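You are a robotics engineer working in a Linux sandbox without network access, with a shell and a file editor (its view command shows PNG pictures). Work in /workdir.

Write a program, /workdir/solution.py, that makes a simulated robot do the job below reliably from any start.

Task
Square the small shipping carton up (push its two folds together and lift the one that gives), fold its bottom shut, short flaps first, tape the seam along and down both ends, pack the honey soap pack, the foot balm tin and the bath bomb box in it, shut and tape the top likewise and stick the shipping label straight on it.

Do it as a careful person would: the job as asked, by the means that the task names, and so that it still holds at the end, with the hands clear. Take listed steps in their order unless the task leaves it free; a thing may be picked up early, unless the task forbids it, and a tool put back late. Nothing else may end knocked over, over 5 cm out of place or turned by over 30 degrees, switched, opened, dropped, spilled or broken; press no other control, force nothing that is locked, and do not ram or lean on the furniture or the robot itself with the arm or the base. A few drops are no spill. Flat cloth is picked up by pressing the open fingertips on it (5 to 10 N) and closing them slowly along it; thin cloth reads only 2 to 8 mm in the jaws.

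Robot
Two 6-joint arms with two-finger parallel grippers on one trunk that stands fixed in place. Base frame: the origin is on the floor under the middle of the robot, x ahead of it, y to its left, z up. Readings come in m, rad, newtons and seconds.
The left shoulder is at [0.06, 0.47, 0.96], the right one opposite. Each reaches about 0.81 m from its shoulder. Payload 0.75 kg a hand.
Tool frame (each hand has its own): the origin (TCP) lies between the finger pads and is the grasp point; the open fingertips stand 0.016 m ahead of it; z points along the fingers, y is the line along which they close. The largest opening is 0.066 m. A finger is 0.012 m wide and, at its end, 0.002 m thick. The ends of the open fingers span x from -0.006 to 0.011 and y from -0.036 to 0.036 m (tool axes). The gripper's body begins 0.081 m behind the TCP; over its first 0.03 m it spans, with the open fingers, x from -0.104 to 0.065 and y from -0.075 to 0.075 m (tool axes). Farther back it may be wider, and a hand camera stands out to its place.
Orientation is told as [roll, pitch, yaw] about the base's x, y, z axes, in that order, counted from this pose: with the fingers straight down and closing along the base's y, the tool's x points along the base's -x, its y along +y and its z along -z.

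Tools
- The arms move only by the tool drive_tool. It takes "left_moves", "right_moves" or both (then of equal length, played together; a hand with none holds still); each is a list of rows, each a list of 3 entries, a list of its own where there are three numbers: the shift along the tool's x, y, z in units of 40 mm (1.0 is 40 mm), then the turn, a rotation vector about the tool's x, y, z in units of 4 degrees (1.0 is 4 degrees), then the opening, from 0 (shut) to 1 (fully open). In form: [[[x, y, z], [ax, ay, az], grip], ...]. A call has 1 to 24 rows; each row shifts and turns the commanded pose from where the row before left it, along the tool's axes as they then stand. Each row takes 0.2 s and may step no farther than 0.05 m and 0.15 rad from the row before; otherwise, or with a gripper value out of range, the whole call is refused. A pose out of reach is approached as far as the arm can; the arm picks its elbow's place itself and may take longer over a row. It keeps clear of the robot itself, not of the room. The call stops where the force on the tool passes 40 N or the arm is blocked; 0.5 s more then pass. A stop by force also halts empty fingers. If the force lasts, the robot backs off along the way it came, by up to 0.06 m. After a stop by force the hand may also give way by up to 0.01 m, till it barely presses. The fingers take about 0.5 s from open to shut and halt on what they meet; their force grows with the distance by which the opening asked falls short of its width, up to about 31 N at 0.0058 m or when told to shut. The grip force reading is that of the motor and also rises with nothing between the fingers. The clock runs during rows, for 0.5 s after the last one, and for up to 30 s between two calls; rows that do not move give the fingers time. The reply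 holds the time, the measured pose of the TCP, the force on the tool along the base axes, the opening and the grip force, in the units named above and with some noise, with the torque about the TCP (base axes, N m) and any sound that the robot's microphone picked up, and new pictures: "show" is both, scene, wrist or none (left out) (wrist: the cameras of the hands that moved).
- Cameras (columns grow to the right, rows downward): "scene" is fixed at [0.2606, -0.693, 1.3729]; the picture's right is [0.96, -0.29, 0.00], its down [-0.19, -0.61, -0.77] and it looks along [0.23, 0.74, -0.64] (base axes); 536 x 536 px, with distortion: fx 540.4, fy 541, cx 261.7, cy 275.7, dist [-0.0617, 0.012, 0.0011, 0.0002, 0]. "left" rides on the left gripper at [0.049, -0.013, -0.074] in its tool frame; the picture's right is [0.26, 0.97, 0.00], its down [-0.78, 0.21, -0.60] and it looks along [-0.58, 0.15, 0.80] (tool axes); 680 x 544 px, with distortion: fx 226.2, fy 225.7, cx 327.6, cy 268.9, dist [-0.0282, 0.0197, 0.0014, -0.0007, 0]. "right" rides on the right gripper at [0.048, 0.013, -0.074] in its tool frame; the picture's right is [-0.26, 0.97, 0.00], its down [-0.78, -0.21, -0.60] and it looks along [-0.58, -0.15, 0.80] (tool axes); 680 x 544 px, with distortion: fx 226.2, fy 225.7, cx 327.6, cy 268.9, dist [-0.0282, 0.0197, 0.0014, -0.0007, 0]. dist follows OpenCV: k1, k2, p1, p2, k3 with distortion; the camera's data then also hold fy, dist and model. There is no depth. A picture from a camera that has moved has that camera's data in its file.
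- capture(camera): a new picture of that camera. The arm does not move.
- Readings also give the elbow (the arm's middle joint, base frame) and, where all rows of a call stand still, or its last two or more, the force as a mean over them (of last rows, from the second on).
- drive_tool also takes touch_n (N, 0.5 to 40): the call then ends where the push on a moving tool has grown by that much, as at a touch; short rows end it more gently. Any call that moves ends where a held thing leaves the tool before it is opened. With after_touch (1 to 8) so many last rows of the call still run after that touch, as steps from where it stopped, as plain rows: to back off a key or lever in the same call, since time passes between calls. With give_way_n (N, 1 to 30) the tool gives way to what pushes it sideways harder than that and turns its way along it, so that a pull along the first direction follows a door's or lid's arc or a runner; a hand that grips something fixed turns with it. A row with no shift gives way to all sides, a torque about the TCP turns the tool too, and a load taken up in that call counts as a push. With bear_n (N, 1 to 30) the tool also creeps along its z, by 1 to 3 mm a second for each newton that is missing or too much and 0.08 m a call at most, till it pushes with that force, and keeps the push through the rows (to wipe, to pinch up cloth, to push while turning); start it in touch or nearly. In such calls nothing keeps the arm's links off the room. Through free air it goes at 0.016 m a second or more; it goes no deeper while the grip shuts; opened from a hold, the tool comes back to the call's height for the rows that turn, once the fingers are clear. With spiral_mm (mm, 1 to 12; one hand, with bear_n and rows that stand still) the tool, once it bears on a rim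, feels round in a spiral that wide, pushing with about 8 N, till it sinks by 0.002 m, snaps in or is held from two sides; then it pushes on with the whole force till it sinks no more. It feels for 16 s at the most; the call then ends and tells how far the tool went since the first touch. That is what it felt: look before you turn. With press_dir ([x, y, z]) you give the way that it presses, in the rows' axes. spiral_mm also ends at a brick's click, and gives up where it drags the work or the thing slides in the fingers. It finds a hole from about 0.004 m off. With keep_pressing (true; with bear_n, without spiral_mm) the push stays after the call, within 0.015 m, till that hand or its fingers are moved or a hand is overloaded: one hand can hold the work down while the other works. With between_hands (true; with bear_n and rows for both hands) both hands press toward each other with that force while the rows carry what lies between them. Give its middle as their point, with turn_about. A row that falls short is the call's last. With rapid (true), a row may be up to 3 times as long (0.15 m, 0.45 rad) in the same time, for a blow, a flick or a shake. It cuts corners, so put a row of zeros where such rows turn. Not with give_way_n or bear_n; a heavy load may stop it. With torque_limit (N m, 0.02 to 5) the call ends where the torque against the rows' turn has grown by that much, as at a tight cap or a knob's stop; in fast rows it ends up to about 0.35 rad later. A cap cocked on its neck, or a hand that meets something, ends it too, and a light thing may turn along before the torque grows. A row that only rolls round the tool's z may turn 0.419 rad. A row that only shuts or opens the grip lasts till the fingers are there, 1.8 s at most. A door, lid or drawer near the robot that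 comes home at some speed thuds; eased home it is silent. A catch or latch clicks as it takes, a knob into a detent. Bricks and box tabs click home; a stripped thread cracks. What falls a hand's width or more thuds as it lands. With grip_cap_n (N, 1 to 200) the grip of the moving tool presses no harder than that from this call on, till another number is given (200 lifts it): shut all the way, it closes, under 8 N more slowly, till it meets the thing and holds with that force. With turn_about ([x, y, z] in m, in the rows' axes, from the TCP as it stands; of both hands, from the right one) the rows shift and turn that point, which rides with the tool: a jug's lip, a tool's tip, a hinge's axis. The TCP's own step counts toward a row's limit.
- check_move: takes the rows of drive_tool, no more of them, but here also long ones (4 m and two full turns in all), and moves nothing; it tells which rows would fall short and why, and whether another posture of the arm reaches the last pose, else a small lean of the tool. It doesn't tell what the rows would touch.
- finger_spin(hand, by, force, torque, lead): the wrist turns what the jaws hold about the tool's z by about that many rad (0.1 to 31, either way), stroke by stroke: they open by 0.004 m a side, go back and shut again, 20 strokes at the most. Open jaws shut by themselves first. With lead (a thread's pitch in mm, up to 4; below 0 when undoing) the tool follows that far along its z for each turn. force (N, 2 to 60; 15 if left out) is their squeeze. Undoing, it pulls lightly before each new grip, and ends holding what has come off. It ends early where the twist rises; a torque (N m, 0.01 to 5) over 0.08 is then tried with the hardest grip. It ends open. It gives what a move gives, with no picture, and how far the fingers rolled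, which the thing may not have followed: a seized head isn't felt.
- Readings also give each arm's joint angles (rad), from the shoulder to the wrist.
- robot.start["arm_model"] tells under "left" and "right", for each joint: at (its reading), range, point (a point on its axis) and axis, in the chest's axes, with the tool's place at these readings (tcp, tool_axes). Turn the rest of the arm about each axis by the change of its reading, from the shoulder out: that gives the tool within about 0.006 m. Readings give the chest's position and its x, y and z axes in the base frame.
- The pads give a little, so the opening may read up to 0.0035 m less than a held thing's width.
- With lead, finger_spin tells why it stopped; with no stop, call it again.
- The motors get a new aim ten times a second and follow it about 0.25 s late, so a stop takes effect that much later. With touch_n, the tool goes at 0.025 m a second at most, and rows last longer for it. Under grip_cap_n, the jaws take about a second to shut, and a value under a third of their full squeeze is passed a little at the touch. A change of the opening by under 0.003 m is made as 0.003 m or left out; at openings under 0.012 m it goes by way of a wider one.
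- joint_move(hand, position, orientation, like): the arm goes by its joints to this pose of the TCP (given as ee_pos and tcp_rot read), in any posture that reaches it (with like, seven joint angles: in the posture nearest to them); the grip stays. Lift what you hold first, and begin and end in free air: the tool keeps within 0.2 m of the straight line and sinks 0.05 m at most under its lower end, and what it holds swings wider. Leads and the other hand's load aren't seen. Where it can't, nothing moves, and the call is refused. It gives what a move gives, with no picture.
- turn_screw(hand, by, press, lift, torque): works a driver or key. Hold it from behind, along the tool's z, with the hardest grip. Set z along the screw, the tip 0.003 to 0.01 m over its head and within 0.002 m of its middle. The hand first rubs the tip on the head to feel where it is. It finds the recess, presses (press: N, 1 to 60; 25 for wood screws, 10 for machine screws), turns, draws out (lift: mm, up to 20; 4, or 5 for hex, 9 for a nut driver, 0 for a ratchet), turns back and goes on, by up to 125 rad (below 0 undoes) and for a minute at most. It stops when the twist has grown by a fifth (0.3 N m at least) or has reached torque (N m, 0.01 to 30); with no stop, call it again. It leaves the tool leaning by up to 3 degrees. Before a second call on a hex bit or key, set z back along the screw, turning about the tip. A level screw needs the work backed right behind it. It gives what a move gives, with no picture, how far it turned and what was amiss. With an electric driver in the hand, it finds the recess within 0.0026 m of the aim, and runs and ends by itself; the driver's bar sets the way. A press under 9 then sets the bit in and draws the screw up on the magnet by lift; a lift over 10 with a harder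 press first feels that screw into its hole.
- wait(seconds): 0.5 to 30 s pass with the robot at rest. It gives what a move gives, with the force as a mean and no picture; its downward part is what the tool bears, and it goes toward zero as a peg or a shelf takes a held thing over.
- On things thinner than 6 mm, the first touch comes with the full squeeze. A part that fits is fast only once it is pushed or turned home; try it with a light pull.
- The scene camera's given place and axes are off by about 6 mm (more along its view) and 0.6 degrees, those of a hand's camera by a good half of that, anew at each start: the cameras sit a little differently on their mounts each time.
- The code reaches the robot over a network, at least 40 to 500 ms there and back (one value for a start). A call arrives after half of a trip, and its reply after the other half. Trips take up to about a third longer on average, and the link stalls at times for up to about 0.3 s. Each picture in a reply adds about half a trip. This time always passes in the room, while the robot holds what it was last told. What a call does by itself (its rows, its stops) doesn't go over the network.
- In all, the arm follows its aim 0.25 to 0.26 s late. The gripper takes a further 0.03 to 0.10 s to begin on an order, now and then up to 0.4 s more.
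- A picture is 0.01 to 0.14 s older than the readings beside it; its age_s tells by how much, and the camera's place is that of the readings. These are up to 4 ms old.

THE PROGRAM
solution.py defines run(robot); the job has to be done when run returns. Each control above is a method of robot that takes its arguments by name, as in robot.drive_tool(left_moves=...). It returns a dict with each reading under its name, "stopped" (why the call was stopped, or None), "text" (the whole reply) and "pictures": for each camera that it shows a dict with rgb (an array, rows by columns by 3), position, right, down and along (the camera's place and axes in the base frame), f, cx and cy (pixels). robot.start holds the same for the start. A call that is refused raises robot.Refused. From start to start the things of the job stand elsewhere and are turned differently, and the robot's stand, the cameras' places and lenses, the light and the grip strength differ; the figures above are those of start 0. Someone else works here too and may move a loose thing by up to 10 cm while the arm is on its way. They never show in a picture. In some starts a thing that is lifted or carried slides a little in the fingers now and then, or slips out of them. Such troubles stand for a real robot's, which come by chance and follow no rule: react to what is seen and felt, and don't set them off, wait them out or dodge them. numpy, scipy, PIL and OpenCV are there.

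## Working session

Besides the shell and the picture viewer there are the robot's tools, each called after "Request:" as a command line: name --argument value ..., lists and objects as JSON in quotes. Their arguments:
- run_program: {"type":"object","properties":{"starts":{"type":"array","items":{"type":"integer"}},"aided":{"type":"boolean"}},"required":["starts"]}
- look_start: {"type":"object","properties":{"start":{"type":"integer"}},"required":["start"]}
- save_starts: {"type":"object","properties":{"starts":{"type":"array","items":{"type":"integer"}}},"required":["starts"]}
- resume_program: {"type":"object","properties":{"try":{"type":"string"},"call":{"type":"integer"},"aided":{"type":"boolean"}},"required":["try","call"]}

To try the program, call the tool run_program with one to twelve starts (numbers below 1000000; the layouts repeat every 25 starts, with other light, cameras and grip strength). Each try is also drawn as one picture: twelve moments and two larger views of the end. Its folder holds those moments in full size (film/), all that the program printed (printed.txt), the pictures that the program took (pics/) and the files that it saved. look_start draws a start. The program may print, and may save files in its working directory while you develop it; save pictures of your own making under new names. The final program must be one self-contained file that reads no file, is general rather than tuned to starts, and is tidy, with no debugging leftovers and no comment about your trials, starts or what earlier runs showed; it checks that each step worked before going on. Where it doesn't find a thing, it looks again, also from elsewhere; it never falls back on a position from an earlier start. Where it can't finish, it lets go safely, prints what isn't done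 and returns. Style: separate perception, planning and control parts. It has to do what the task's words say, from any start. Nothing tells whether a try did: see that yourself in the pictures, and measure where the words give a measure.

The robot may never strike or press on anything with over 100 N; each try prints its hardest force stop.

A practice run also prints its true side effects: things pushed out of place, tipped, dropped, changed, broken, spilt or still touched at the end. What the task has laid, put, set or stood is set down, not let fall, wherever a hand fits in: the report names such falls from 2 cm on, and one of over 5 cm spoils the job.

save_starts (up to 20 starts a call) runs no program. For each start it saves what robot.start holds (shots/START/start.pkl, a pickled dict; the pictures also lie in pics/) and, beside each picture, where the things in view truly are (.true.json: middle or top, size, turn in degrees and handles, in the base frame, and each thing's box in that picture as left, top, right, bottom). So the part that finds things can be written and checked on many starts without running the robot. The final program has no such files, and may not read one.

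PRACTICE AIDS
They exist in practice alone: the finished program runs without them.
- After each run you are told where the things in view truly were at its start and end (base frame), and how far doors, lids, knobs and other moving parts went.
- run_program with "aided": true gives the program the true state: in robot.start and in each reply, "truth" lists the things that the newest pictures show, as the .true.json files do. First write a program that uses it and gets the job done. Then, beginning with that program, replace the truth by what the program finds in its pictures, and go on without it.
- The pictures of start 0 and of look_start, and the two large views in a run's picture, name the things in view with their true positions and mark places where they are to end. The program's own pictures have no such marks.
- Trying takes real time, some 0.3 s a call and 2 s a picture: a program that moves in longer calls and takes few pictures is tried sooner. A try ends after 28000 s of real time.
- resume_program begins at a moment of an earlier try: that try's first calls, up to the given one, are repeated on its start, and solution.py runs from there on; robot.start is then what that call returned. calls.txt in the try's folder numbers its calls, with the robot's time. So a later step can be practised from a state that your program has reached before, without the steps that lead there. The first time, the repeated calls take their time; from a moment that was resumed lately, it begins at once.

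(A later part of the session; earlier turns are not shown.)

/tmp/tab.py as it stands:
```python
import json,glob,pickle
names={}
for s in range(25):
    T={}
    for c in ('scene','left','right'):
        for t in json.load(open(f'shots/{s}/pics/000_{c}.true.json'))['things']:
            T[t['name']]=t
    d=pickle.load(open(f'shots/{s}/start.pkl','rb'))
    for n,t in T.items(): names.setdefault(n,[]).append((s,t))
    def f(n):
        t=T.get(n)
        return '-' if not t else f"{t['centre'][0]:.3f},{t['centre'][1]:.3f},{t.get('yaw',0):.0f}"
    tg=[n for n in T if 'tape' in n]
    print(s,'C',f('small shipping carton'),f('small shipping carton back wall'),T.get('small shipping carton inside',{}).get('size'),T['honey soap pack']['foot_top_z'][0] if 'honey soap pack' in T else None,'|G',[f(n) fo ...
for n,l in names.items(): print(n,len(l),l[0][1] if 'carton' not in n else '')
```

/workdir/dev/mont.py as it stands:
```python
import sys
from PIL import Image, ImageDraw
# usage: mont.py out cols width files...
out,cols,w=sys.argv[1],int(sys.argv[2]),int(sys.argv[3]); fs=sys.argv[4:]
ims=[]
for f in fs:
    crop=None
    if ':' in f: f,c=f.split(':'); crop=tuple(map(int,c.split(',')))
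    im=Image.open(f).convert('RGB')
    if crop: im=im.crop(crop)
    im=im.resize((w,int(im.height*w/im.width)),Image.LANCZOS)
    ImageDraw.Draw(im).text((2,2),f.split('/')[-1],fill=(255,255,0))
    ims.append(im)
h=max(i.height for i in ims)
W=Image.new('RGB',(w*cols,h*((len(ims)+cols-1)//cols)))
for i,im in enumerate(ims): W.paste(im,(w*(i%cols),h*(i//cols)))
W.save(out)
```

```bash
cd /workdir; cat dev/lib1.py; cat dev/lib2.py; cat dev/show.sh; cat solution.py
```

```text
from lib0 import *
import warnings; warnings.filterwarnings('ignore')
import lib0
_log=open('log.txt','a',buffering=1)
_print=print
def print(*a): _print(*a,file=_log)
lib0.print=print
np.set_printoptions(precision=4,suppress=True,linewidth=200)
def slerp(Ra,Rb,t): return Ra@rot(rv(Ra.T@Rb)*t)
def cstate(r):
    T=truth(r); o=[]
    if 'C' in T: c=T['C']; o.append(f"C{c['centre']} y{c['yaw']} t{c['tilt']}")
    for k,t in sorted(T.items()):
        if k.startswith('C ') and 'now' in t: o.append(''.join(w[0] for w in k.split()[1:]).replace('bbf','Bb').replace('btf','Bt').replace('fbf','Fb').replace('ftf','Ft').replace('lbf','Lb').replace('ltf','Lt').replace('rbf','Rb').replace('rtf','Rt')+'=%.0f'%t['now'])
    return ' '.join(o)
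def records(f):
    with open(f,'rb') as fh:
        while True:
            try: yield pickle.load(fh)
            except EOFError: return
class Bot1(Bot):
    def __init__(s,robot):
        super().__init__(robot)
        st=robot.start
        if st['time']>0:
            import glob
            for f in sorted(glob.glob('/workdir/runs/*/data.pkl'),reverse=True):
                hit=[r for r in records(f) if -0.051<st['time']-r[2]['time']<2.0 and np.allclose(r[2]['right_ee_pos'],st['right_ee_pos'],atol=1e-3) and np.allclose(r[2]['left_ee_pos'],st['left_ee_pos'],atol=1e-3)]
                if hit:
                    r=hit[-1]; s.cmd=r[1]
                    if len(r)>3: s.g=r[3]
                    print('restored',f,r[0]); break
            else: raise RuntimeError('not restored')
    def path(s,wps,step=0.02,astep=0.1,hold=0,tag='',**kw):
        """wps: list of dict hand->(p,R[,g]); straight pieces between them"""
        hands=sorted({h for w in wps for h in w})
        qq={h:q6(s.last,h) for h in hands}; bad=set()
        rows={h:[] for h in hands}; poses={h:[] for h in hands}
        for w in wps:
            n=1
            for h,t in w.items():
                p,R=s.cmd[h]
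                n=max(n,int(np.ceil(np.linalg.norm(np.array(t[0])-p)/step-1e-6)),int(np.ceil(np.linalg.norm(rv(R.T@t[1]))/astep-1e-6)))
            for h in hands:
                p,R=s.cmd[h]; t=w.get(h,(p,R))
                wv=rv(R.T@t[1]); d=(np.array(t[0])-p)/n
                if len(t)>2: s.g[h]=float(t[2])
                for i in range(n):
                    Ri=R@rot(wv*i/n)
                    rows[h].append([(Ri.T@d/0.04).tolist(),(np.degrees(wv/n)/4).tolist(),s.g[h]])
                    poses[h].append((p+d*(i+1),R@rot(wv*(i+1)/n)))
                    sol=ik_all(h,*poses[h][-1])
                    qn=min(sol,key=lambda a:np.abs(a-qq[h]).sum()) if sol else None
                    if qn is None or np.abs(qn-qq[h]).max()>1.2:
                        if h not in bad: print('  NO IK',h,poses[h][-1][0],qq[h])
                        bad.add(h)
                    else: qq[h]=qn
                s.cmd[h]=(np.array(t[0],float),t[1])
        if bad and getattr(s,'strict',True): raise RuntimeError('no ik '+tag)
        for h in hands: rows[h]+=[[[0,0,0],[0,0,0],s.g[h]]]*hold
        N=len(rows[hands[0]])
        for i in range(0,N,24):
            s.last=s.r.drive_tool(**{h+'_moves':r[i:i+24] for h,r in rows.items()},**kw)
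            if s.last['stopped']:
                print('STOP',s.last['stopped'][:90])
                for h in hands: s.cmd[h]=s.meas(h)
                break
        s.report(hands,tag)
        if s.last['stopped'] and 'touch_n' not in kw and getattr(s,'strict',True): raise RuntimeError('stopped '+tag)
        return s.last
    def report(s,hands,tag=''):
        with open('data.pkl','ab') as f: pickle.dump((tag,dict(s.cmd),{k:v for k,v in s.last.items() if k!='pictures'},dict(s.g)),f)
        o=f"[{tag}] t={s.last['time']:.0f}"
        for h in hands:
            p,R=s.meas(h)
            o+=f" {h[0].upper()}{p.round(3)} e{((p-s.cmd[h][0])*1e3).round(0)} F{np.round(s.last[h+'_ft_force'],0)} w{s.last[h+'_grip_width']*1e3:.0f} a{np.degrees(np.linalg.norm(rv(R.T@s.cmd[h][1]))):.0f}"
        cs=cstate(s.last)
        if cs!=getattr(s,'cs',''): o+='\n      '+cs
        s.cs=cs; print(o)
        extra=[k for k in s.last if not k.startswith(('left','right','chest','stop')) and k not in('stopped','text','time','truth','pictures')]
        for k in extra: print('     *',k,s.last[k])
    def to(s,tag='',step=0.02,astep=0.1,hold=0,kw={},**tg): return s.path([tg],step,astep,hold,tag,**kw)
    def by(s,tag='',step=0.02,hold=0,kw={},**d):
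        return s.path([{h:(s.cmd[h][0]+np.array(v[:3]),s.cmd[h][1])+tuple(v[3:]) for h,v in d.items()}],step,0.1,hold,tag,**kw)
    def jm(s,h,p,R,like=None,flip=None):
        sol=ik_all(h,p,R)
        if flip is not None: sol=[q for q in sol if (q[4]<0)==flip]
        if like is None and sol:
            q=q6(s.last,h); like=min(sol,key=lambda a:np.abs(a-q).sum())
        jmove(s,h,np.array(p,float),R,like)
        with open('data.pkl','ab') as f: pickle.dump(('jm',dict(s.cmd),{k:v for k,v in s.last.items() if k!='pictures'},dict(s.g)),f)
    def cap(s,c):
        r=s.r.capture(camera=c); cs=cstate(r)
        if cs!=getattr(s,'cs',''): print('   cap',cs)
        s.cs=cs
        return r
def aim(az,el,roll=0):
    """fingers point along azimuth az, el below the horizon (deg); roll 0: hand camera below"""
    return Rz(np.radians(az))@Ry(np.radians(90+el))@Rz(np.radians(roll))
def carry(b,c,d=(0,0,0),w=(0,0,0),n=1,hands=('left','right')):
    """waypoints moving the hands rigidly: turn w (rotvec) about c, shift d"""
    c=np.array(c,float); out=[]
    for i in range(1,n+1):
        Q=rot(np.array(w)*i/n)
        out.append({h:(c+np.array(d)*i/n+Q@(b.cmd[h][0]-c),Q@b.cmd[h][1]) for h in hands})
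    return out
def tipto(p,R,g=None): return (np.array(p,float)-0.016*R[:,2],R)+(() if g is None else (g,))
def wz(h,pose,F):
    """commanded pose at which the hand stands at pose and pushes with the level force F"""
    r=np.asarray(pose[0])-shoulder(h); Q=Rz((r[0]*F[1]-r[1]*F[0])/80.)
    return (shoulder(h)+Q@r,Q@pose[1])+tuple(pose[2:])
from lib1 import *
Z=np.array([0,0,1.])
def flap(b,n):
    t=truth(b.last)['C '+n+' flap']; return np.array(t['pivot']),np.array(t['axis']),t['now']
def hookpose(H,nin,xdir,a,e,side=0,r=0.058,off=0,w=0.04,dz=0.005):
    """outer pad edge on the flap at angle a; tool x about along xdir; side>0 leans the wrist toward xdir"""
    nin=unit(nin); t=unit(xdir-nin*(xdir@nin)); e=np.radians(e); a=np.radians(a); sd=np.radians(side)
    z0=np.cos(e)*nin-np.sin(e)*Z; yin=np.sin(e)*nin+np.cos(e)*Z
    z=np.cos(sd)*z0-np.sin(sd)*t
    R=frame(z,x=t)
    c=H+r*(np.sin(a)*nin+np.cos(a)*Z)+0.004*(-np.cos(a)*nin+np.sin(a)*Z)+off*t+dz*Z
    return (c-0.016*z+w/2*yin,R,w/0.066)
def box(b,end='bottom'):
    T=truth(b.last); c=T['C']; i=np.array(T['C inside']['top']); y=np.radians(c['yaw'])
    return i,np.array([np.cos(y),np.sin(y),0])
def gs(b):
    g=truth(b.last).get('blue tape gun')
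    if g: print('    gun',g['centre'],g['yaw'],g['tilt'],g['foot_top_z'],g['handles'],'M',b.last['right_moment'],b.last['right_grasp_force'])
#!/bin/bash
# show.sh [cols width n_last pattern]: log of the newest run and a montage of its pictures
cd /workdir; R=$(ls -d runs/* | tail -1); echo $R
[ -z "$NOLOG" ] && cut -c1-${CUT:-200} $R/log.txt | tail -${TAIL:-60}
F=$(ls $R/pics/*${4}*.png | grep -v /000_ | tail -${3:-6})
[ -n "$F" ] && python3 dev/mont.py /tmp/a.png ${1:-3} ${2:-420} $F
true
import os,sys,time
sys.path.insert(0,'/workdir/dev')
from lib2 import *
def run(robot):
    b=Bot1(robot)
    c,d=box(b); n=np.cross(Z,d)
    HF=flap(b,'front bottom')[0]
    b.path(carry(b,HF-[0,0,0.006],w=d*np.radians(16),n=3,hands=('right',)),tag='unbend',hold=1)
    b.by('open',right=[0,0,0,0.45],hold=2)
    p,R=b.cmd['right']; b.to('out',right=(p+[0,-0.005,0.05],aim(0,70)))
    H=flap(b,'front bottom')[0]+0.05*d
    def P(a): return hookpose(H,n,-d,a,np.interp(a,[0,45,90],[60,65,75]),0,w=0.03,r=0.06,dz=0.008)
    p,R,g=P(0); b.to('pre',right=(p+[0,0,0.05],R,g),step=0.04); b.to('pre',right=P(0),hold=1)
    lo=0
    for a in (20,30,45,70,95):
        b.path([{'right':P(t)} for t in np.linspace(lo,a,int((a-lo)/7)+1)[1:]],tag='fold%d'%a,hold=1); lo=a
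    b.by('press',right=[0,0,-0.008],hold=1); b.cap('scene')
    b.by('ease',left=[0,0,0.032]); b.by('over',left=[0,-0.04,0],step=0.01); b.by('press',left=[0,0,-0.036],hold=1)
    b.by('up',right=[0,-0.02,0.07]); b.by('away',right=[0,-0.15,0.03],step=0.04); b.cap('scene')
```

View /workdir/start0/pics/000_scene.png

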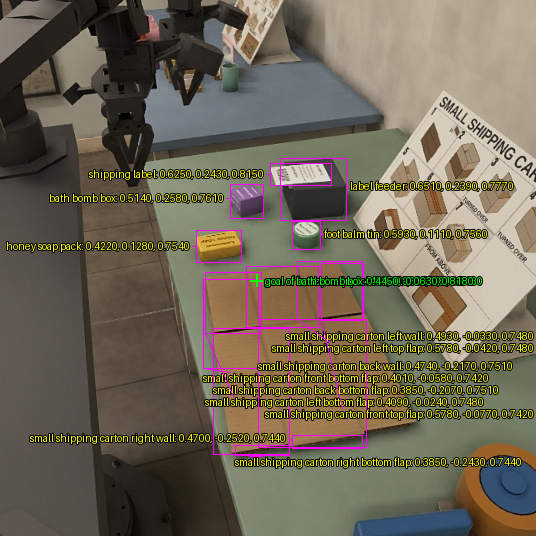

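```bash
cd /workdir; for r in 030 035 036 038 039; do echo "#### $r"; cat runs/${r}_start2/solution.py | tail -n +4; done; python3 /tmp/tab.py | head -60
```

```text
#### 030
def flap(b,n):
    t=truth(b.last)['C '+n+' flap']; return np.array(t['pivot']),np.array(t['axis']),t['now']
def run(robot):
    b=Bot1(robot)
    b.by('up',left=[0,0.05,0.2,0.6],right=[0,-0.05,0.2,0.6],step=0.04)
    for k,t in truth(b.last).items():
        if 'pivot' in t: print(k,t['pivot'],t['axis'],t['now'])
    HL,aL,_=flap(b,'left bottom'); HR,aR,_=flap(b,'right bottom')
    yaw=np.arctan2(*(HL-HR)[[1,0]])-np.pi/2; Q=Rz(yaw); print('yaw',np.degrees(yaw))
    RL=Q@aim(0,70); F=HL+[0,0.002,0.06+0.008]
    b.jm('left',F-0.06*RL[:,2],RL,flip=False)
    b.to('down',left=(F,RL),hold=1)
    b.to('grip',left=(F,RL,0),hold=3)
    HR,aR,_=flap(b,'right bottom')
    w=0.04
    def P(a,r=0.058):
        e=np.interp(a,[0,45,90,135],[65,75,95,105]); side=np.interp(a,[0,60,110],[0,5,17])
        R=Q@Ry(-np.radians(side))@Rx(np.radians(90-e))@aim(0,90)
        a=np.radians(a); c=HR+Q@(r*np.array([0,np.sin(a),np.cos(a)])+0.004*np.array([0,-np.cos(a),np.sin(a)])+[0.012,0,0])+[0,0,0.005]
        return (c-0.016*R[:,2]+w/2*R[:,1],R,w/0.066)
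    p,R,_=P(-8); b.jm('right',p+[0,0,0.05],R,flip=False)
    b.to('pre',right=P(-8),hold=1)
    lo=-8
    for a,back in ((10,None),(20,None),(35,None),(50,None),(70,10),(90,None),(110,40),(130,None),(150,50)):
        b.path([{'right':P(t)} for t in np.linspace(lo,a,int((a-lo)/5)+1)[1:]],tag='fold%d'%a,hold=1); lo=a
        if a in (35,70,110,150): b.cap('scene')
        if back is None: continue
        b.path([{'right':P(t)} for t in np.arange(a-10,back-1,-10)],tag='back',hold=1)
        lo=back
    b.by('up',right=[0,0,0.1]); b.cap('scene')
#### 035
def run(robot):
    b=Bot1(robot)
    c,d=box(b); n=np.cross(Z,d)
    H=flap(b,'left bottom')[0]; hold=b.cmd['right']
    def P(a):
        F=np.interp(a,[0,20,28,50],[0,8,8,2])
        t=hookpose(H,d,n,a,np.interp(a,[0,45,90,135],[70,75,85,88]),25,off=np.interp(a,[20,70],[-0.015,-0.038]),dz=np.interp(a,[0,60],[0.012,0.008]),w=0.03,r=np.interp(a,[30,90],[0.064,0.052]))
        return {'left':wz('left',t,F*d),'right':wz('right',hold,-F*d)}
    b.by('up',left=[-0.03,0.05,0.04],step=0.03)
    p,R,g=P(-10)['left']; b.jm('left',p+[0,0,0.06],R,flip=False); b.path([P(-10)],tag='pre',hold=1)
    lo=-10
    for a in (10,20,30,40,70,110,150,160):
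        b.path([P(t) for t in np.linspace(lo,a,int((a-lo)/7)+2)[1:]],tag='fold%d'%a,hold=1); lo=a
    b.cap('scene')
    b.path([P(t) for t in np.arange(150,60,-15)],tag='back',hold=1)
    b.by('up',left=[0,0.04,0.09],step=0.03); b.by('away',left=[0,0.2,0.0],step=0.04)
    c,d=box(b); n=np.cross(Z,d)
    HF=flap(b,'front bottom')[0]; HB=flap(b,'back bottom')[0]
    def B(H,nin,off,a,r=0.062):
        el=np.interp(a,[0,90],[10,22]); R=aim(np.degrees(np.arctan2(nin[1],nin[0])),el); a=np.radians(a)
        return tipto(H+off*d+r*(np.sin(a)*nin+np.cos(a)*Z)+0.008*(-np.cos(a)*nin+np.sin(a)*Z)+[0,0,0.01],R,1.0)
    def W(a):
        F=np.interp(a,[0,20,28,50],[0,12,12,3])
        return {'left':wz('left',B(HB,-n,0.04,a),-F*n),'right':wz('right',hold,F*n)}
    t=W(-25)['left']; b.jm('left',t[0]+[0,0,0.03],t[1])
    b.path([W(-15)],tag='pre',hold=1)
    lo=-15
    for a in (10,15,20,25,30,45,60):
        b.path([W(t) for t in np.linspace(lo,a,int((a-lo)/5)+1)[1:]],tag='fold%d'%a,hold=1); lo=a
    b.path([W(t) for t in (40,20)],tag='back',hold=1); b.by('away',left=[0,0.08,0],hold=1); b.to('rel',right=hold,hold=1); b.cap('scene')
    HF=flap(b,'front bottom')[0]
    b.by('press',right=[0,0,-0.008],hold=1)
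    for i in range(5): b.path(carry(b,HF-[0,0,0.008],w=-d*np.radians(8),n=2,hands=('right',)),tag='bend',hold=1)
    b.cap('scene')
#### 036
def run(robot):
    b=Bot1(robot)
    c,d=box(b); n=np.cross(Z,d)
    p,R=b.cmd['left']; tip=p+0.016*R[:,2]-0.015*R[:,1]*np.sign(R[:,1]@d)
    b.path(carry(b,tip,w=n*np.radians(10),n=2,hands=('left',)),tag='tilt',hold=1)
    for i in range(6):
        b.by('push',left=list(-0.006*d),hold=1)
    b.by('back',left=list(0.06*d),hold=1)
    b.by('up',left=[0,0,0.1],hold=1)
    b.by('up',left=[0,0.04,0.07],step=0.03); b.by('away',left=[0,0.2,0.0],step=0.04)
    b.cap('scene')
#### 038
def run(robot):
    b=Bot1(robot)
    p,R=b.cmd['left']
    b.to('back',left=(p+[0.045,0,0.01],Ry(np.radians(-20))@R)); b.by('up',left=[0,0,0.08]); b.by('up',left=[0,0.04,0.08],step=0.03); b.by('away',left=[0,0.2,0.0],step=0.04)
    c,d=box(b); n=np.cross(Z,d); hold=b.cmd['right']
    HB=flap(b,'back bottom')[0]
    def B(H,nin,off,a,r=0.062):
        el=np.interp(a,[0,90],[10,24]); R=aim(np.degrees(np.arctan2(nin[1],nin[0])),el); a=np.radians(a)
        return tipto(H+off*d+r*(np.sin(a)*nin+np.cos(a)*Z)+0.008*(-np.cos(a)*nin+np.sin(a)*Z)+[0,0,0.008],R,1.0)
    def W(a):
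        F=np.interp(a,[0,15,30,70],[0,7,7,0])
        return {'left':wz('left',B(HB,-n,0.0,a),-F*n),'right':wz('right',hold,F*n)}
    t=W(-25)['left']; b.jm('left',t[0]+[0,0,0.03],t[1])
    b.path([W(-15)],tag='pre',hold=1)
    lo=-15
    for a in (20,30,45,60,90):
        b.path([W(t) for t in np.linspace(lo,a,int((a-lo)/5)+1)[1:]],tag='fold%d'%a,hold=1); lo=a
    b.by('press',left=[0,0,-0.018],hold=1)
    b.by('open',right=[0,0,0,0.5],hold=2); b.by('up',right=[0,0,0.06]); b.by('away',right=[0,-0.12,0.02],step=0.04); b.cap('scene')
    HF=flap(b,'front bottom')[0]; hl=b.cmd['left']
    def W(a):
        F=np.interp(a,[0,15,30,70],[0,7,7,0])
        return {'right':wz('right',B(HF,n,0.015,a,0.06),F*n),'left':wz('left',hl,-0.5*F*n)}
    t=W(-25)['right']; b.jm('right',t[0]+[0,0,0.03],t[1])
    b.path([W(-15)],tag='pre',hold=1)
    lo=-15
    for a in (20,30,45,60,90):
        b.path([W(t) for t in np.linspace(lo,a,int((a-lo)/5)+1)[1:]],tag='fold%d'%a,hold=1); lo=a
    b.by('press',right=[0,0,-0.01],hold=1); b.cap('scene')
#### 039
def run(robot):
    b=Bot1(robot)
    c,d=box(b); n=np.cross(Z,d)
    b.by('ease',left=[0,0,0.02]); b.by('shift',left=[-0.055,0,0]); b.by('press',left=[0,0,-0.02],hold=1)
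    HF=flap(b,'front bottom')[0]
    b.by('press',right=[0,0,-0.003],hold=1)
    for i in range(3): b.path(carry(b,HF-[0,0,0.006],w=-d*np.radians(15),n=3,hands=('right',)),tag='bend',hold=1)
    b.cap('scene')
    b.path(carry(b,HF-[0,0,0.006],w=d*np.radians(22),n=3,hands=('right',)),tag='unbend',hold=1)
    b.by('open',right=[0,0,0,0.45],hold=2)
    p,R=b.cmd['right']; b.to('out',right=(p-0.05*R[:,2]+[0,0,0.01],R))
    H=flap(b,'front bottom')[0]+0.05*d
    def P(a): return hookpose(H,n,-d,a,np.interp(a,[0,45,90],[60,65,75]),0,w=0.03,r=0.055,dz=0.006)
    p,R,g=P(5); b.to('pre',right=(p+[0,0,0.05],R,g),step=0.04); b.to('pre',right=P(5),hold=1)
    lo=5
    for a in (30,45,70,95):
        b.path([{'right':P(t)} for t in np.linspace(lo,a,int((a-lo)/7)+1)[1:]],tag='fold%d'%a,hold=1); lo=a
    b.by('press',right=[0,0,-0.008],hold=1); b.cap('scene')
    b.by('ease',left=[0,0,0.024]); b.by('over',left=[0,-0.04,0],step=0.01); b.by('press',left=[0,0,-0.028],hold=1)
    b.by('up',right=[0,-0.02,0.07]); b.by('away',right=[0,-0.15,0.03],step=0.04); b.cap('scene')
0 C 0.489,-0.068,-96 0.474,-0.217,0 [0.208, 0.138] 0.74 |G [] |L 0.625,0.243,-98 |s 0.422,0.128,-180 |t 0.593,0.111,-70 |b 0.514,0.258,99 cam [ 0.26 -0.69  1.37] 540.4
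1 C - 0.432,-0.371,0 [0.208, 0.138] 0.74 |G [] |L 0.585,0.075,-90 |s 0.479,0.144,-164 |t 0.449,0.007,46 |b 0.363,0.075,100 cam [ 0.13 -0.76  1.43] 498.6
2 C 0.445,-0.145,-90 0.445,-0.295,0 [0.208, 0.138] 0.74 |G [] |L 0.585,0.125,-90 |s 0.461,0.181,15 |t 0.426,0.086,-16 |b 0.329,0.103,121 cam [ 0.31 -0.19  1.76] 494.3
3 C 0.489,-0.165,-86 0.499,-0.315,0 [0.208, 0.138] 0.74 |G ['0.506,-0.556,-4'] |L 0.641,0.100,-63 |s 0.432,0.169,175 |t 0.309,0.027,12 |b 0.416,0.016,128 cam [ 0.28 -0.27  1.77] 509.0
4 C 0.441,-0.173,-83 0.460,-0.322,0 [0.208, 0.138] 0.74 |G ['0.554,-0.596,5'] |L 0.561,0.109,-102 |s 0.434,0.201,27 |t 0.610,-0.058,176 |b 0.452,0.019,-149 cam [0.25 0.04 1.83] 495.5
5 C 0.416,-0.253,-110 0.365,-0.394,0 [0.208, 0.138] 0.74 |G [] |L 0.572,0.047,-107 |s 0.484,-0.078,-1 |t 0.418,0.122,-98 |b 0.357,-0.032,17 cam [0.09 0.15 2.07] 679.9
6 C 0.390,-0.249,-65 0.452,-0.385,0 [0.208, 0.138] 0.74 |G ['0.494,-0.592,-2'] |L 0.603,0.062,-99 |s 0.405,0.117,-91 |t 0.579,-0.127,-105 |b 0.397,-0.058,-100 cam [ 0.21 -0.05  1.81] 579.5
7 C 0.393,-0.236,-84 0.408,-0.385,0 [0.208, 0.138] 0.74 |G ['0.501,-0.560,-12'] |L 0.568,0.092,-87 |s 0.350,-0.011,-73 |t 0.442,0.138,-98 |b 0.453,0.040,22 cam [-0.01 -0.18  2.01] 679.9
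8 C 0.437,-0.221,-99 0.414,-0.369,0 [0.208, 0.138] 0.74 |G ['0.613,-0.618,4'] |L 0.580,0.115,-87 |s 0.460,0.146,117 |t 0.528,-0.024,-78 |b 0.337,0.000,-60 cam [ 0.15 -0.17  1.74] 597.1
9 C 0.511,-0.163,-112 0.456,-0.302,0 [0.208, 0.138] 0.74 |G [] |L 0.596,0.081,-68 |s 0.459,0.250,117 |t 0.479,0.039,-75 |b 0.565,0.243,146 cam [0.16 0.77 1.69] 679.9
10 C 0.348,-0.210,-77 0.381,-0.356,0 [0.208, 0.138] 0.74 |G ['0.420,-0.632,7'] |L 0.495,0.053,-93 |s 0.281,0.097,72 |t 0.549,-0.169,134 |b 0.386,0.113,51 cam [ 0.17 -0.15  1.75] 543.8
11 C 0.308,-0.136,-69 0.363,-0.276,0 [0.208, 0.138] 0.74 |G [] |L 0.536,0.133,-87 |s 0.302,0.186,66 |t 0.411,0.065,78 |b 0.399,0.168,129 cam [-0.13 -0.17  2.02] 679.9
12 C - 0.445,-0.295,0 [0.208, 0.138] 0.74 |G [] |L 0.585,0.125,-90 |s 0.385,0.106,3 |t 0.340,0.031,69 |b 0.366,0.178,-86 cam [ 0.33 -0.32  1.74] 526.5
13 C - 0.407,-0.306,0 [0.208, 0.138] 0.74 |G [] |L 0.535,0.212,-93 |s 0.395,0.269,-20 |t 0.383,0.039,147 |b 0.485,0.061,40 cam [ 0.14 -0.23  1.76] 615.6
14 C 0.335,-0.177,-91 0.332,-0.327,0 [0.208, 0.138] 0.74 |G ['0.489,-0.536,5'] |L 0.553,0.100,-72 |s 0.343,0.198,47 |t 0.526,-0.030,-90 |b 0.361,0.015,-120 cam [ 0.06 -0.1   1.74] 588.2
15 C 0.510,-0.153,-95 0.496,-0.302,0 [0.208, 0.138] 0.74 |G [] |L 0.585,0.125,-90 |s 0.471,0.200,155 |t 0.486,0.040,83 |b 0.318,0.090,85 cam [ 0.29 -0.03  1.74] 602.1
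16 C 0.384,-0.177,-75 0.423,-0.321,0 [0.208, 0.138] 0.74 |G ['0.503,-0.479,20'] |L 0.559,0.199,-126 |s 0.380,0.146,56 |t 0.399,0.015,31 |b 0.575,-0.165,-1 cam [0.27 0.19 1.73] 497.2
17 C 0.384,-0.078,-105 0.346,-0.223,0 [0.208, 0.138] 0.74 |G [] |L 0.527,0.173,-91 |s 0.411,0.216,-53 |t 0.562,0.058,4 |b 0.279,0.129,-89 cam [0.   0.11 2.02] 679.9
18 C 0.453,-0.266,-23 0.591,-0.324,0 [0.208, 0.138] 0.74 |G [] |L 0.572,-0.024,-101 |s 0.423,0.132,119 |t 0.374,-0.065,-134 |b 0.379,0.036,95 cam [ 0.28 -0.05  1.76] 512.4
19 C 0.416,-0.154,-103 0.383,-0.300,0 [0.208, 0.138] 0.74 |G [] |L 0.538,0.065,-104 |s 0.427,0.233,-160 |t 0.281,0.182,-169 |b 0.349,0.082,51 cam [0.28 0.16 1.72] 511.4
20 C 0.484,-0.137,-91 0.481,-0.287,0 [0.208, 0.138] 0.74 |G [] |L 0.638,0.168,-94 |s 0.511,0.233,-38 |t 0.496,0.086,97 |b 0.411,0.114,-94 cam [0.24 0.38 1.89] 653.8
21 C 0.483,-0.086,-72 0.529,-0.229,0 [0.208, 0.138] 0.74 |G [] |L 0.616,0.242,-80 |s 0.493,0.230,92 |t 0.580,0.115,-29 |b 0.450,0.118,-85 cam [ 0.3  -0.24  1.71] 637.0
22 C 0.360,-0.250,-73 0.404,-0.393,0 [0.208, 0.138] 0.74 |G [] |L 0.527,0.004,-93 |s 0.302,0.173,-173 |t 0.417,0.165,135 |b 0.330,0.012,-98 cam [ 0.   -0.09  2.09] 679.9
23 C - 0.291,-0.418,0 [0.208, 0.138] 0.74 |G ['0.435,-0.573,8'] |L 0.508,-0.089,-77 |s 0.324,0.055,82 |t 0.443,0.112,151 |b 0.415,-0.082,15 cam [0.08 0.08 1.93] 403.8
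24 C 0.495,-0.095,-90 0.495,-0.245,0 [0.208, 0.138] 0.74 |G [] |L 0.635,0.175,-90 |s 0.468,0.212,178 |t 0.471,0.292,-18 |b 0.580,0.068,89 cam [0.25 0.4  1.91] 626.8
small shipping carton 21 
honey soap pack 25 {'name': 'honey soap pack', 'centre': [0.422, 0.128, 0.754], 'size': [0.08, 0.05, 0.028], 'yaw': -180.0, 'tilt': 0, 'foot_top_z': [0.74, 0.768], 'box': [476, 165, 524, 223]}
small shipping carton inside 25 
foot balm tin 25 {'name': 'foot balm tin', 'centre': [0.593, 0.111, 0.756], 'size': [0.054, 0.054, 0.031], 'yaw': -70.0, 'tilt': 0, 'foot_top_z': [0.74, 0.771]}
bath bomb box 25 {'name': 'bath bomb box', 'centre': [0.514, 0.258, 0.761], 'size': [0.052, 0.052, 0.042], 'yaw': 99.0, 'tilt': 0, 'foot_top_z': [0.74, 0.782], 'box': [551, 203, 617, 240]}
shipping label 25 {'name': 'shipping label', 'centre': [0.625, 0.243, 0.815], 'size': [0.076, 0.114, 0.0], 'yaw': -98.0, 'tilt': 0, 'foot_top_z': [0.814, 0.816], 'box': [535, 316, 552, 320]}
small shipping carton front bottom flap 24 
small shipping carton back bottom flap 25 
small shipping carton left bottom flap 24 
label feeder 19 {'name': 'label feeder', 'centre': [0.651, 0.239, 0.777], 'size': [0.12, 0.118, 0.075], 'yaw': -98.0, 'tilt': 0, 'foot_top_z': [0.74, 0.815], 'box': [509, 312, 559, 328]}
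small shipping carton right bottom flap 2 
small shipping carton left wall 24 
small shipping carton back wall 25 
small shipping carton right wall 2 
small shipping carton left top flap 25 
small shipping carton front top flap 25 
small shipping carton back top flap 22 
blue tape gun 9 {'name': 'blue tape gun', 'centre': [0.506, -0.556, 0.769], 'size': [0.307, 0.125, 0.058], 'yaw': -4.0, 'tilt': 0, 'foot_top_z': [0.74, 0.798], 'handles': [[0.411, -0.567, 0.769]], 'box': [72, 85, 250, 307]}
leaflet 8 {'name': 'leaflet', 'centre': [0.803, -0.29, 0.873], 'size': [0.42, 0.193, 0.265], 'yaw': -85.0, 'tilt': 0, 'foot_top_z': [0.74, 1.005], 'box': [281, 255, 607, 499]}
short divider 4 {'name': 'short divider', 'centre': [0.525, 0.92, 0.762], 'size': [0.003, 0.054, 0.034], 'yaw': -90.0, 'tilt': 0, 'foot_top_z': [0.745, 0.779]}
bamboo wall panel 3 {'name': 'bamboo wall panel', 'centre': [0.525, 1.0, 0.773], 'size': [0.008, 0.11, 0.056], 'yaw': -90.0, 'tilt': 0, 'foot_top_z': [0.745, 0.801]}
green brush cup 1 {'name': 'green brush cup', 'centre': [0.5, 0.795, 0.777], 'size': [0.05, 0.05, 0.075], 'yaw': -90.0, 'tilt': 0, 'foot_top_z': [0.74, 0.815]}
long slotted block 1 {'name': 'long slotted block', 'centre': [0.375, 0.905, 0.747], 'size': [0.21, 0.07, 0.015], 'yaw': -90.0, 'tilt': 0, 'foot_top_z': [0.74, 0.755]}
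```

```bash
cd /workdir; ls runs/010_start2 runs/010_start2/pics runs/012_start2/pics; cat runs/010_start2/solution.py | tail -n +4; echo; cat runs/012_start2/solution.py | tail -n +4; cat runs/012_start2/log.txt | cut -c1-220 | head -60; ls pics; ls /tmp/*.png
```

```text
runs/010_start2:
calls.txt
data.pkl
film
film.png
log.txt
pics
printed.txt
solution.py

runs/010_start2/pics:
000_left.json
000_left.png
000_right.json
000_right.png
000_scene.json
000_scene.png
002_right.json
002_right.png
005_right.json
005_right.png
008_right.json
008_right.png
015_right.json
015_right.png
016_scene.json
016_scene.png

runs/012_start2/pics:
018_scene.json
018_scene.png
023_right.json
023_right.png
027_right.json
027_right.png
028_scene.json
028_scene.png
037_left.json
037_left.png
038_right.json
038_right.png
044_left.json
044_left.png
045_right.json
045_right.png
046_scene.json
046_scene.png
def run(robot):
    b=Bot1(robot)
    b.to(left=([0.3,0.25,1.05],aim(0,90)),right=([0.42,-0.553,0.95],aim(0,90)),step=0.04)
    T=truth(b.cap('right')); g=T['blue tape gun']; print(g)
    yaw=np.radians(g['yaw']); u=np.array([np.cos(yaw),np.sin(yaw),0]); v=np.array([-u[1],u[0],0])
    o=np.array(g['centre'])+0.1415*u-0.0505*v
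    R=aim(g['yaw'],90)
    p=o-0.195*u+0.033*v; p[2]=0.762
    b.to(right=(p+[0,0,0.06],R,0.7)); b.cap('right')
    b.to(right=(p,R,0.7),step=0.01)
    b.to('grip',right=(p,R,0),hold=4); b.cap('right')
    def gs(): print('   ',truth(b.last)['blue tape gun'])
    gs()
    for dz in (0.01,0.02,0.04,0.08):
        b.to('lift',right=(p+[0,0,dz],R),step=0.01,hold=3); gs(); print(b.last['right_mean force'],b.last['right_moment'],b.last['right_grasp_force'])
    b.cap('right'); b.cap('scene')

def run(robot):
    b=Bot1(robot)
    def gs():
        g=truth(b.last).get('blue tape gun'); 
        if g: print('   ',g['centre'],g['yaw'],g['tilt'],g['foot_top_z'],g['handles'],'M',b.last['right_moment'],b.last['right_grasp_force'])
    p,R=b.cmd['right']
    for dz in (0.05,0.1,0.16):
        b.to('lift',right=(p+[0,0,dz],R),step=0.01,hold=3); gs()
    b.cap('right')
    b.to('yaw',right=([0.45,-0.45,1.04],aim(-90,90)),hold=2); gs()
    R=aim(-90,140)
    b.to('tilt',right=([0.53,-0.28,1.0],R),hold=2); gs()
    b.cap('right'); b.cap('scene')
    RL=aim(-60,60)
    b.to(left=([0.42,-0.07,0.85],RL),step=0.03)
    b.to(left=([0.42,-0.07,0.785],RL))
    b.by('tl',left=[0,0,-0.04],step=0.005,kw=dict(touch_n=6))
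    b.by('tl',left=[0,0,-0.012],step=0.005)
    b.by('tg',right=[0,0,-0.09],step=0.005,kw=dict(touch_n=5)); gs()
    b.by('press',right=[0,0,-0.012],step=0.005,hold=2); gs()
    b.cap('left'); b.cap('right')
    for i in range(4):
        b.by('draw',right=[-0.04,0,0],step=0.008,hold=2); gs()
    b.cap('left'); b.cap('right'); b.cap('scene')
restored /workdir/runs/010_start2/data.pkl lift
[lift] t=20 R[ 0.419 -0.568  0.876] e[ -7.   7. -16.] F[ 0. -1. -4.] w22
      C[0.445, -0.145, 0.742] y-90.0 t0 Bb=0 Bt=0 bw=178 Fb=0 Rb=-0 rw=2
    [0.469, -0.544, 0.85] 7.0 35 [0.735, 0.965] [[0.393, -0.57, 0.902]] M [-0.12, 0.19, 0.02] 31.6
[lift] t=23 R[ 0.42  -0.569  0.924] e[ -6.   6. -18.] F[ 0.  0. -4.] w22
      C[0.445, -0.145, 0.742] y-90.0 t0 Bb=0 Bt=0 bw=178 Rb=-0 rw=2
    [0.468, -0.544, 0.893] 8.0 40 [0.769, 1.018] [[0.398, -0.571, 0.952]] M [-0.13, 0.24, 0.04] 32.2
[lift] t=25 R[ 0.422 -0.572  0.984] e[ -4.   3. -17.] F[ 1. -0. -6.] w22
    [0.469, -0.546, 0.953] 8.0 40 [0.829, 1.078] [[0.399, -0.573, 1.012]] M [-0.07, 0.21, 0.04] 32.0
   cap C[0.445, -0.145, 0.742] y-90.0 t0 Bb=0 Bt=0 bw=178 Rb=-0 Rt=-0 rw=2
[yaw] t=30 R[ 0.447 -0.451  1.032] e[-3. -1. -8.] F[-1. -0. -4.] w22
      C[0.445, -0.145, 0.742] y-90.0 t0 Bb=0 Bt=0 bw=178 Fb=0 Ft=0 Rb=-0 Rt=-0 rw=2
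    [0.462, -0.498, 0.999] -92.0 40 [0.875, 1.123] [[0.448, -0.427, 1.06]] M [0.29, 0.09, 0.01] 32.3
[tilt] t=34 R[ 0.527 -0.282  0.992] e[-3. -2. -8.] F[-3.  0. -4.] w22
      C[0.445, -0.145, 0.742] y-90.0 t0 Bb=0 Bt=0 bw=178 Ft=0 Lt=0 lw=2 Rb=-0 Rt=-0 rw=2
    [0.546, -0.291, 0.94] -158.0 89 [0.783, 1.096] [[0.532, -0.29, 1.034]] M [-0.01, 0.1, 0.01] 32.1
   cap C[0.445, -0.145, 0.742] y-90.0 t0 Bb=0 Bt=0 bw=178 Fb=0 Ft=0 Lb=0 Lt=0 lw=2
[] t=38 L[ 0.421 -0.066  0.849] e[ 1.  4. -1.] F[-2.  4.  1.] w66
[] t=39 L[ 0.425 -0.071  0.792] e[ 5. -1.  7.] F[-0.  0.  2.] w66
STOP stopped in row 8 (left hand): the force on the tool changed by as much as was asked; the c
[tl] t=42 L[ 0.425 -0.073  0.766] e[0. 0. 0.] F[ 1. -2.  3.] w66
      C[0.446, -0.148, 0.742] y-90.0 t0 Bb=0 Bt=0 bw=178 Fb=0 Ft=-0 Lb=0 Lt=0 lw=2
[tl] t=43 L[ 0.426 -0.074  0.766] e[ 1. -1. 12.] F[-2.  3.  5.] w66
      C[0.447, -0.149, 0.742] y-90.0 t0 Bb=0 Bt=0 bw=178 Fb=0 Ft=-0 Lb=0 Lt=0 lw=2
STOP stopped in row 10 (right hand): the force on the tool changed by as much as was asked; the
[tg] t=46 R[ 0.526 -0.281  0.956] e[0. 0. 0.] F[-1.  0. -0.] w22
      C[0.447, -0.149, 0.742] y-90.0 t0 Bb=0 Bt=0 bw=178 Fb=0 Ft=0 Lb=0 Lt=0 lw=2
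    [0.546, -0.29, 0.904] -169.0 90 [0.748, 1.06] [[0.532, -0.289, 0.998]] M [0.17, 0.08, -0.02] 31.4
[press] t=48 R[ 0.528 -0.28   0.955] e[ 2.  1. 12.] F[-1. -1.  6.] w22
    [0.548, -0.289, 0.904] -168.0 89 [0.747, 1.06] [[0.534, -0.288, 0.998]] M [-0.13, 0.56, 0.04] 31.9
[draw] t=51 R[ 0.494 -0.282  0.955] e[ 7. -1. 12.] F[ 3. -0.  9.] w22
    [0.513, -0.29, 0.904] -173.0 90 [0.748, 1.06] [[0.499, -0.289, 0.998]] M [0.02, 0.34, 0.0] 32.1
[draw] t=53 R[ 0.452 -0.282  0.955] e[ 6. -1. 12.] F[ 4. -0. 10.] w22
      C[0.448, -0.149, 0.742] y-90.0 t0 Bb=0 Bt=0 bw=178 Fb=0 Ft=0 Lb=0 Lt=0 lw=2
    [0.472, -0.29, 0.904] -173.0 90 [0.748, 1.06] [[0.458, -0.289, 0.998]] M [0.01, 0.42, 0.02] 31.8
[draw] t=55 R[ 0.413 -0.281  0.955] e[ 6.  0. 11.] F[ 2.  0. 11.] w22
    [0.433, -0.288, 0.904] -175.0 90 [0.748, 1.059] [[0.419, -0.287, 0.998]] M [0.01, 0.5, 0.01] 32.1
[draw] t=57 R[ 0.373 -0.281  0.954] e[ 7.  0. 11.] F[ 3. -0.  8.] w22
      C[0.448, -0.149, 0.742] y-90.0 t0 Bb=1 Bt=0 bw=178 Fb=0 Ft=0 Lb=0 Lt=0 lw=2
    [0.394, -0.288, 0.903] -173.0 90 [0.747, 1.059] [[0.38, -0.287, 0.997]] M [0.07, 0.43, 0.02] 32.1
/tmp/a.png
/tmp/m0.png
/tmp/m1.png
```

```bash
cd /workdir; cat dev/vis0.py; cat dev/mont.py; for r in 013 014 015; do ls runs/${r}_start2/pics; done
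```

```text
import numpy as np, cv2, json
from PIL import Image
def load(f):
    c=json.load(open(f.replace('.png','.json'))); c['rgb']=np.array(Image.open(f).convert('RGB')); return c
def project(c,P):
    P=np.asarray(P,float)-np.array(c['position'])
    z=P@np.array(c['along']); x=P@np.array(c['right'])/z; y=P@np.array(c['down'])/z
    k1,k2,p1,p2,k3=c['dist']; r2=x*x+y*y; g=1+r2*(k1+r2*(k2+r2*k3))
    u=c['f']*(x*g+2*p1*x*y+p2*(r2+2*x*x))+c['cx']; v=c['fy']*(y*g+p1*(r2+2*y*y)+2*p2*x*y)+c['cy']
    return np.stack([np.where(z>0,u,-1e4),v],-1)
def ortho(c,x0,x1,y0,y1,z,res=0.001,grid=0.01):
    xs=np.arange(x1,x0,-res); ys=np.arange(y1,y0,-res)
    X,Y=np.meshgrid(xs,ys,indexing='ij')
    uv=project(c,np.stack([X,Y,np.full_like(X,z)],-1)).astype(np.float32)
    im=cv2.remap(c['rgb'],uv[...,0],uv[...,1],cv2.INTER_CUBIC)
    if grid:
        for x in np.arange(np.ceil(x0/grid)*grid,x1,grid):
            r=int(round((x1-x)/res)); cv2.putText(im,'%.2f'%x,(0,r),0,0.35,(255,255,0))
            for y in np.arange(np.ceil(y0/grid)*grid,y1,grid):
                cv2.circle(im,(int(round((y1-y)/res)),r),1,(255,255,0),-1)
        for y in np.arange(np.ceil(y0/grid)*grid,y1,grid*2):
            cv2.putText(im,'%.2f'%y,(int(round((y1-y)/res))-15,10),0,0.35,(255,255,0))
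    return im
import sys
from PIL import Image, ImageDraw
# usage: mont.py out cols width files...
out,cols,w=sys.argv[1],int(sys.argv[2]),int(sys.argv[3]); fs=sys.argv[4:]
ims=[]
for f in fs:
    crop=None
    if ':' in f: f,c=f.split(':'); crop=tuple(map(int,c.split(',')))
    im=Image.open(f).convert('RGB')
    if crop: im=im.crop(crop)
    im=im.resize((w,int(im.height*w/im.width)),Image.LANCZOS)
    ImageDraw.Draw(im).text((2,2),f.split('/')[-1],fill=(255,255,0))
    ims.append(im)
h=max(i.height for i in ims)
W=Image.new('RGB',(w*cols,h*((len(ims)+cols-1)//cols)))
for i,im in enumerate(ims): W.paste(im,(w*(i%cols),h*(i//cols)))
W.save(out)
048_scene.json
048_scene.png
051_left.json
051_left.png
054_left.json
054_left.png
055_scene.json
055_scene.png
049_scene.json
049_scene.png
060_scene.json
060_scene.png
070_scene.json
070_scene.png
080_scene.json
080_scene.png
082_scene.json
082_scene.png
000_left.json
000_left.png
000_right.json
000_right.png
000_scene.json
000_scene.png
009_scene.json
009_scene.png
012_scene.json
012_scene.png
014_scene.json
014_scene.png
016_scene.json
016_scene.png
019_scene.json
019_scene.png
021_scene.json
021_scene.png
023_scene.json
023_scene.png
```

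```bash
cd /workdir; python3 dev/mont.py /tmp/a.png 2 760 runs/010_start2/pics/002_right.png runs/012_start2/pics/044_left.png runs/012_start2/pics/046_scene.png runs/012_start2/film.png; ls runs/012_start2/film
```

```text
00_17s.png
01_18s.png
02_25s.png
03_25s.png
04_30s.png
05_34s.png
06_39s.png
07_46s.png
08_53s.png
09_53s.png
10_58s.png
11_58s.png
```

View /tmp/a.png

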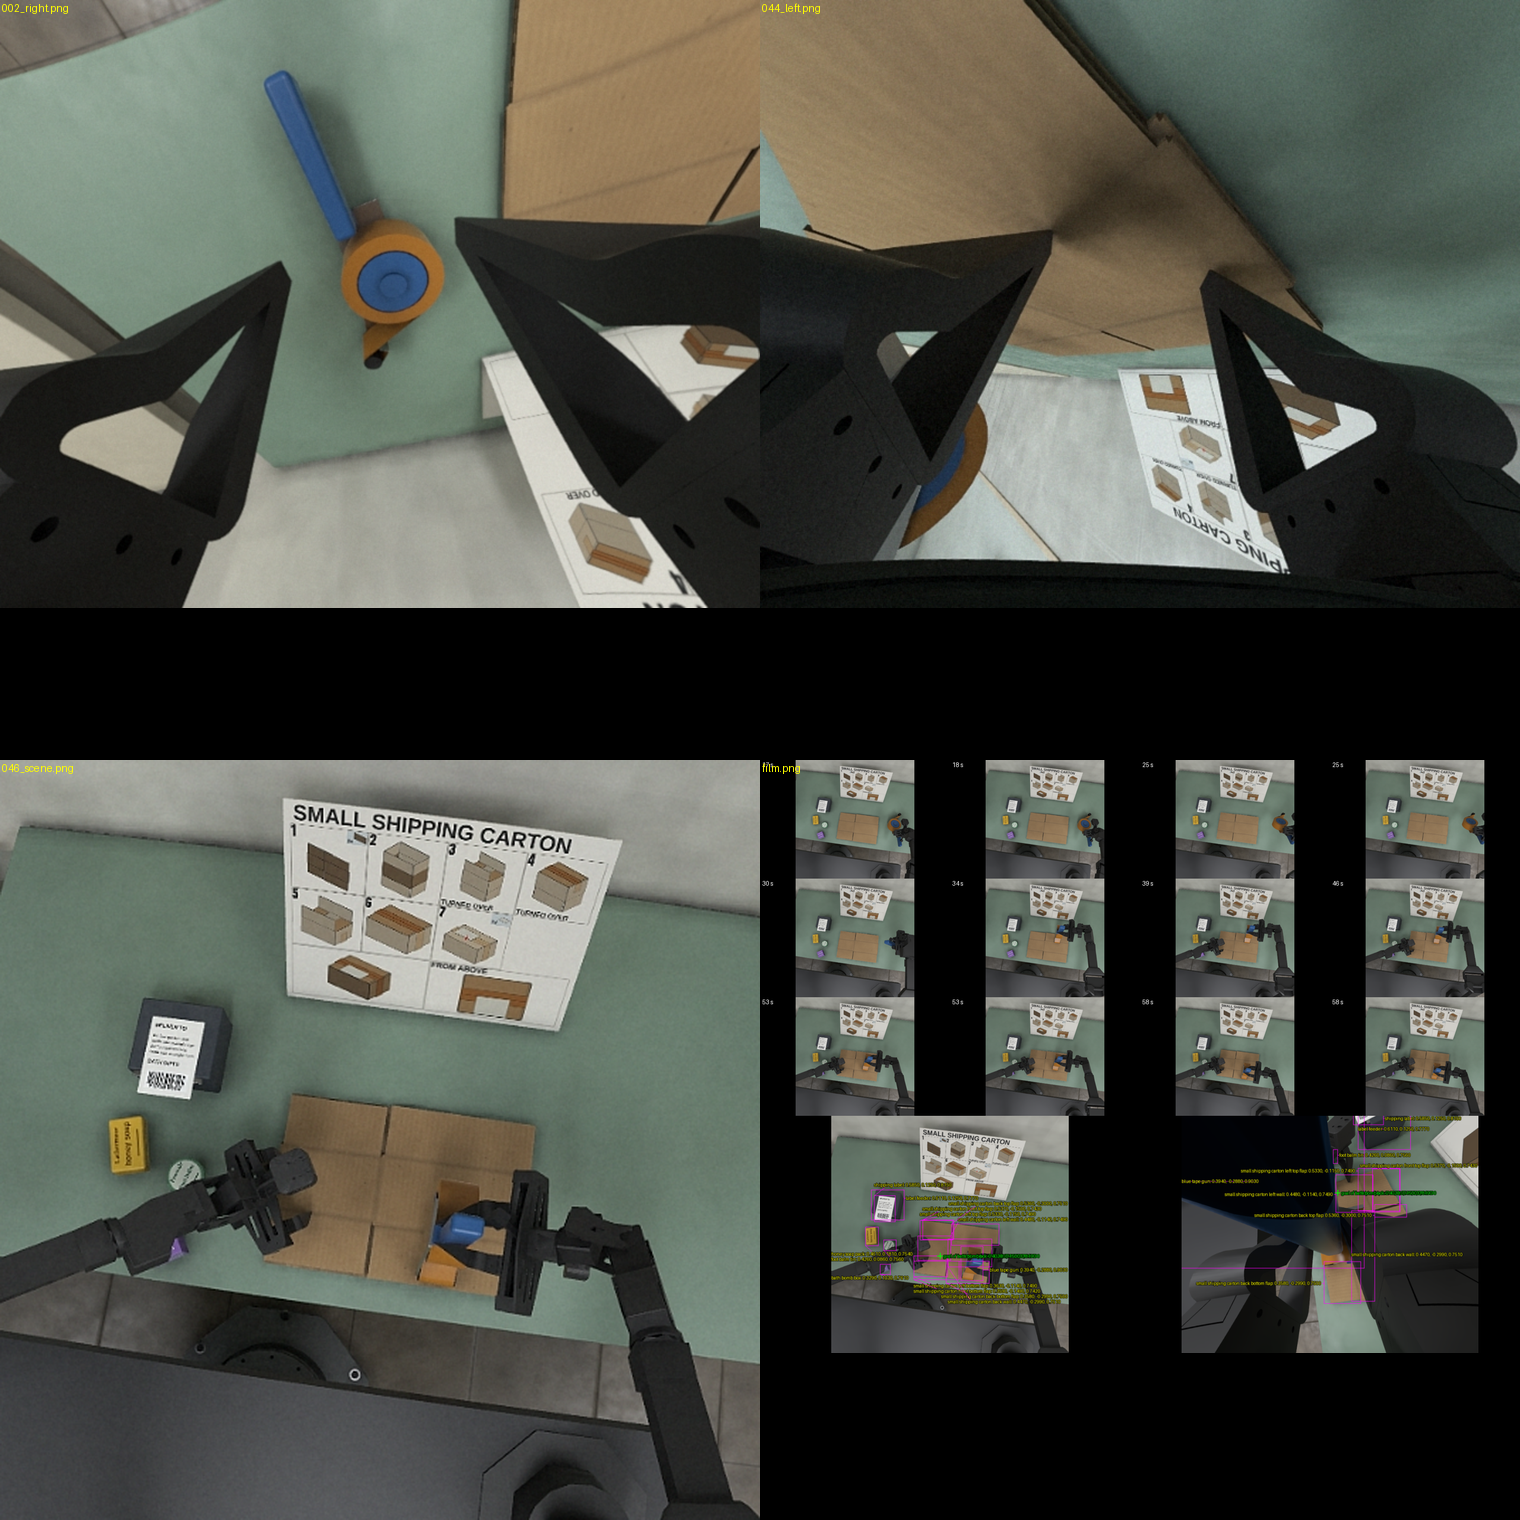

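```bash
cd /workdir; ls runs/00[4-9]*/pics runs/011*/pics | grep -v json | tr '\n' ' '; python3 dev/mont.py /tmp/a.png 2 700 runs/010_start2/pics/002_right.png:260,160,440,340 runs/010_start2/pics/005_right.png runs/010_start2/pics/008_right.png runs/010_start2/pics/016_scene.png:336,200,536,450
```

```text
runs/004_start3/pics: 000_left.png 000_right.png 000_scene.png 006_right.png 008_right.png 010_right.png 013_right.png 014_scene.png  runs/005_start3/pics: 000_left.png 000_right.png 000_scene.png 003_right.png 006_right.png 009_right.png 011_right.png 013_right.png 019_right.png  runs/006_start2/pics: 000_left.png 000_right.png 000_scene.png 002_right.png 004_right.png 008_right.png 010_right.png  runs/007_start2/pics: 000_left.png 000_right.png 000_scene.png 009_scene.png 010_right.png 011_left.png 019_scene.png 021_scene.png 024_scene.png 025_right.png 030_scene.png  runs/008_start2/pics: 000_left.png 000_right.png 000_scene.png 009_scene.png 015_scene.png 020_scene.png 022_scene.png 025_scene.png 026_right.png 031_scene.png  runs/009_start2/pics: 025_scene.png 031_scene.png 037_scene.png 044_scene.png  runs/011_start2/pics: 017_scene.png 022_right.png 026_right.png 027_scene.png 036_left.png 037_right.png 043_left.png 044_right.png 045_scene.png 
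```

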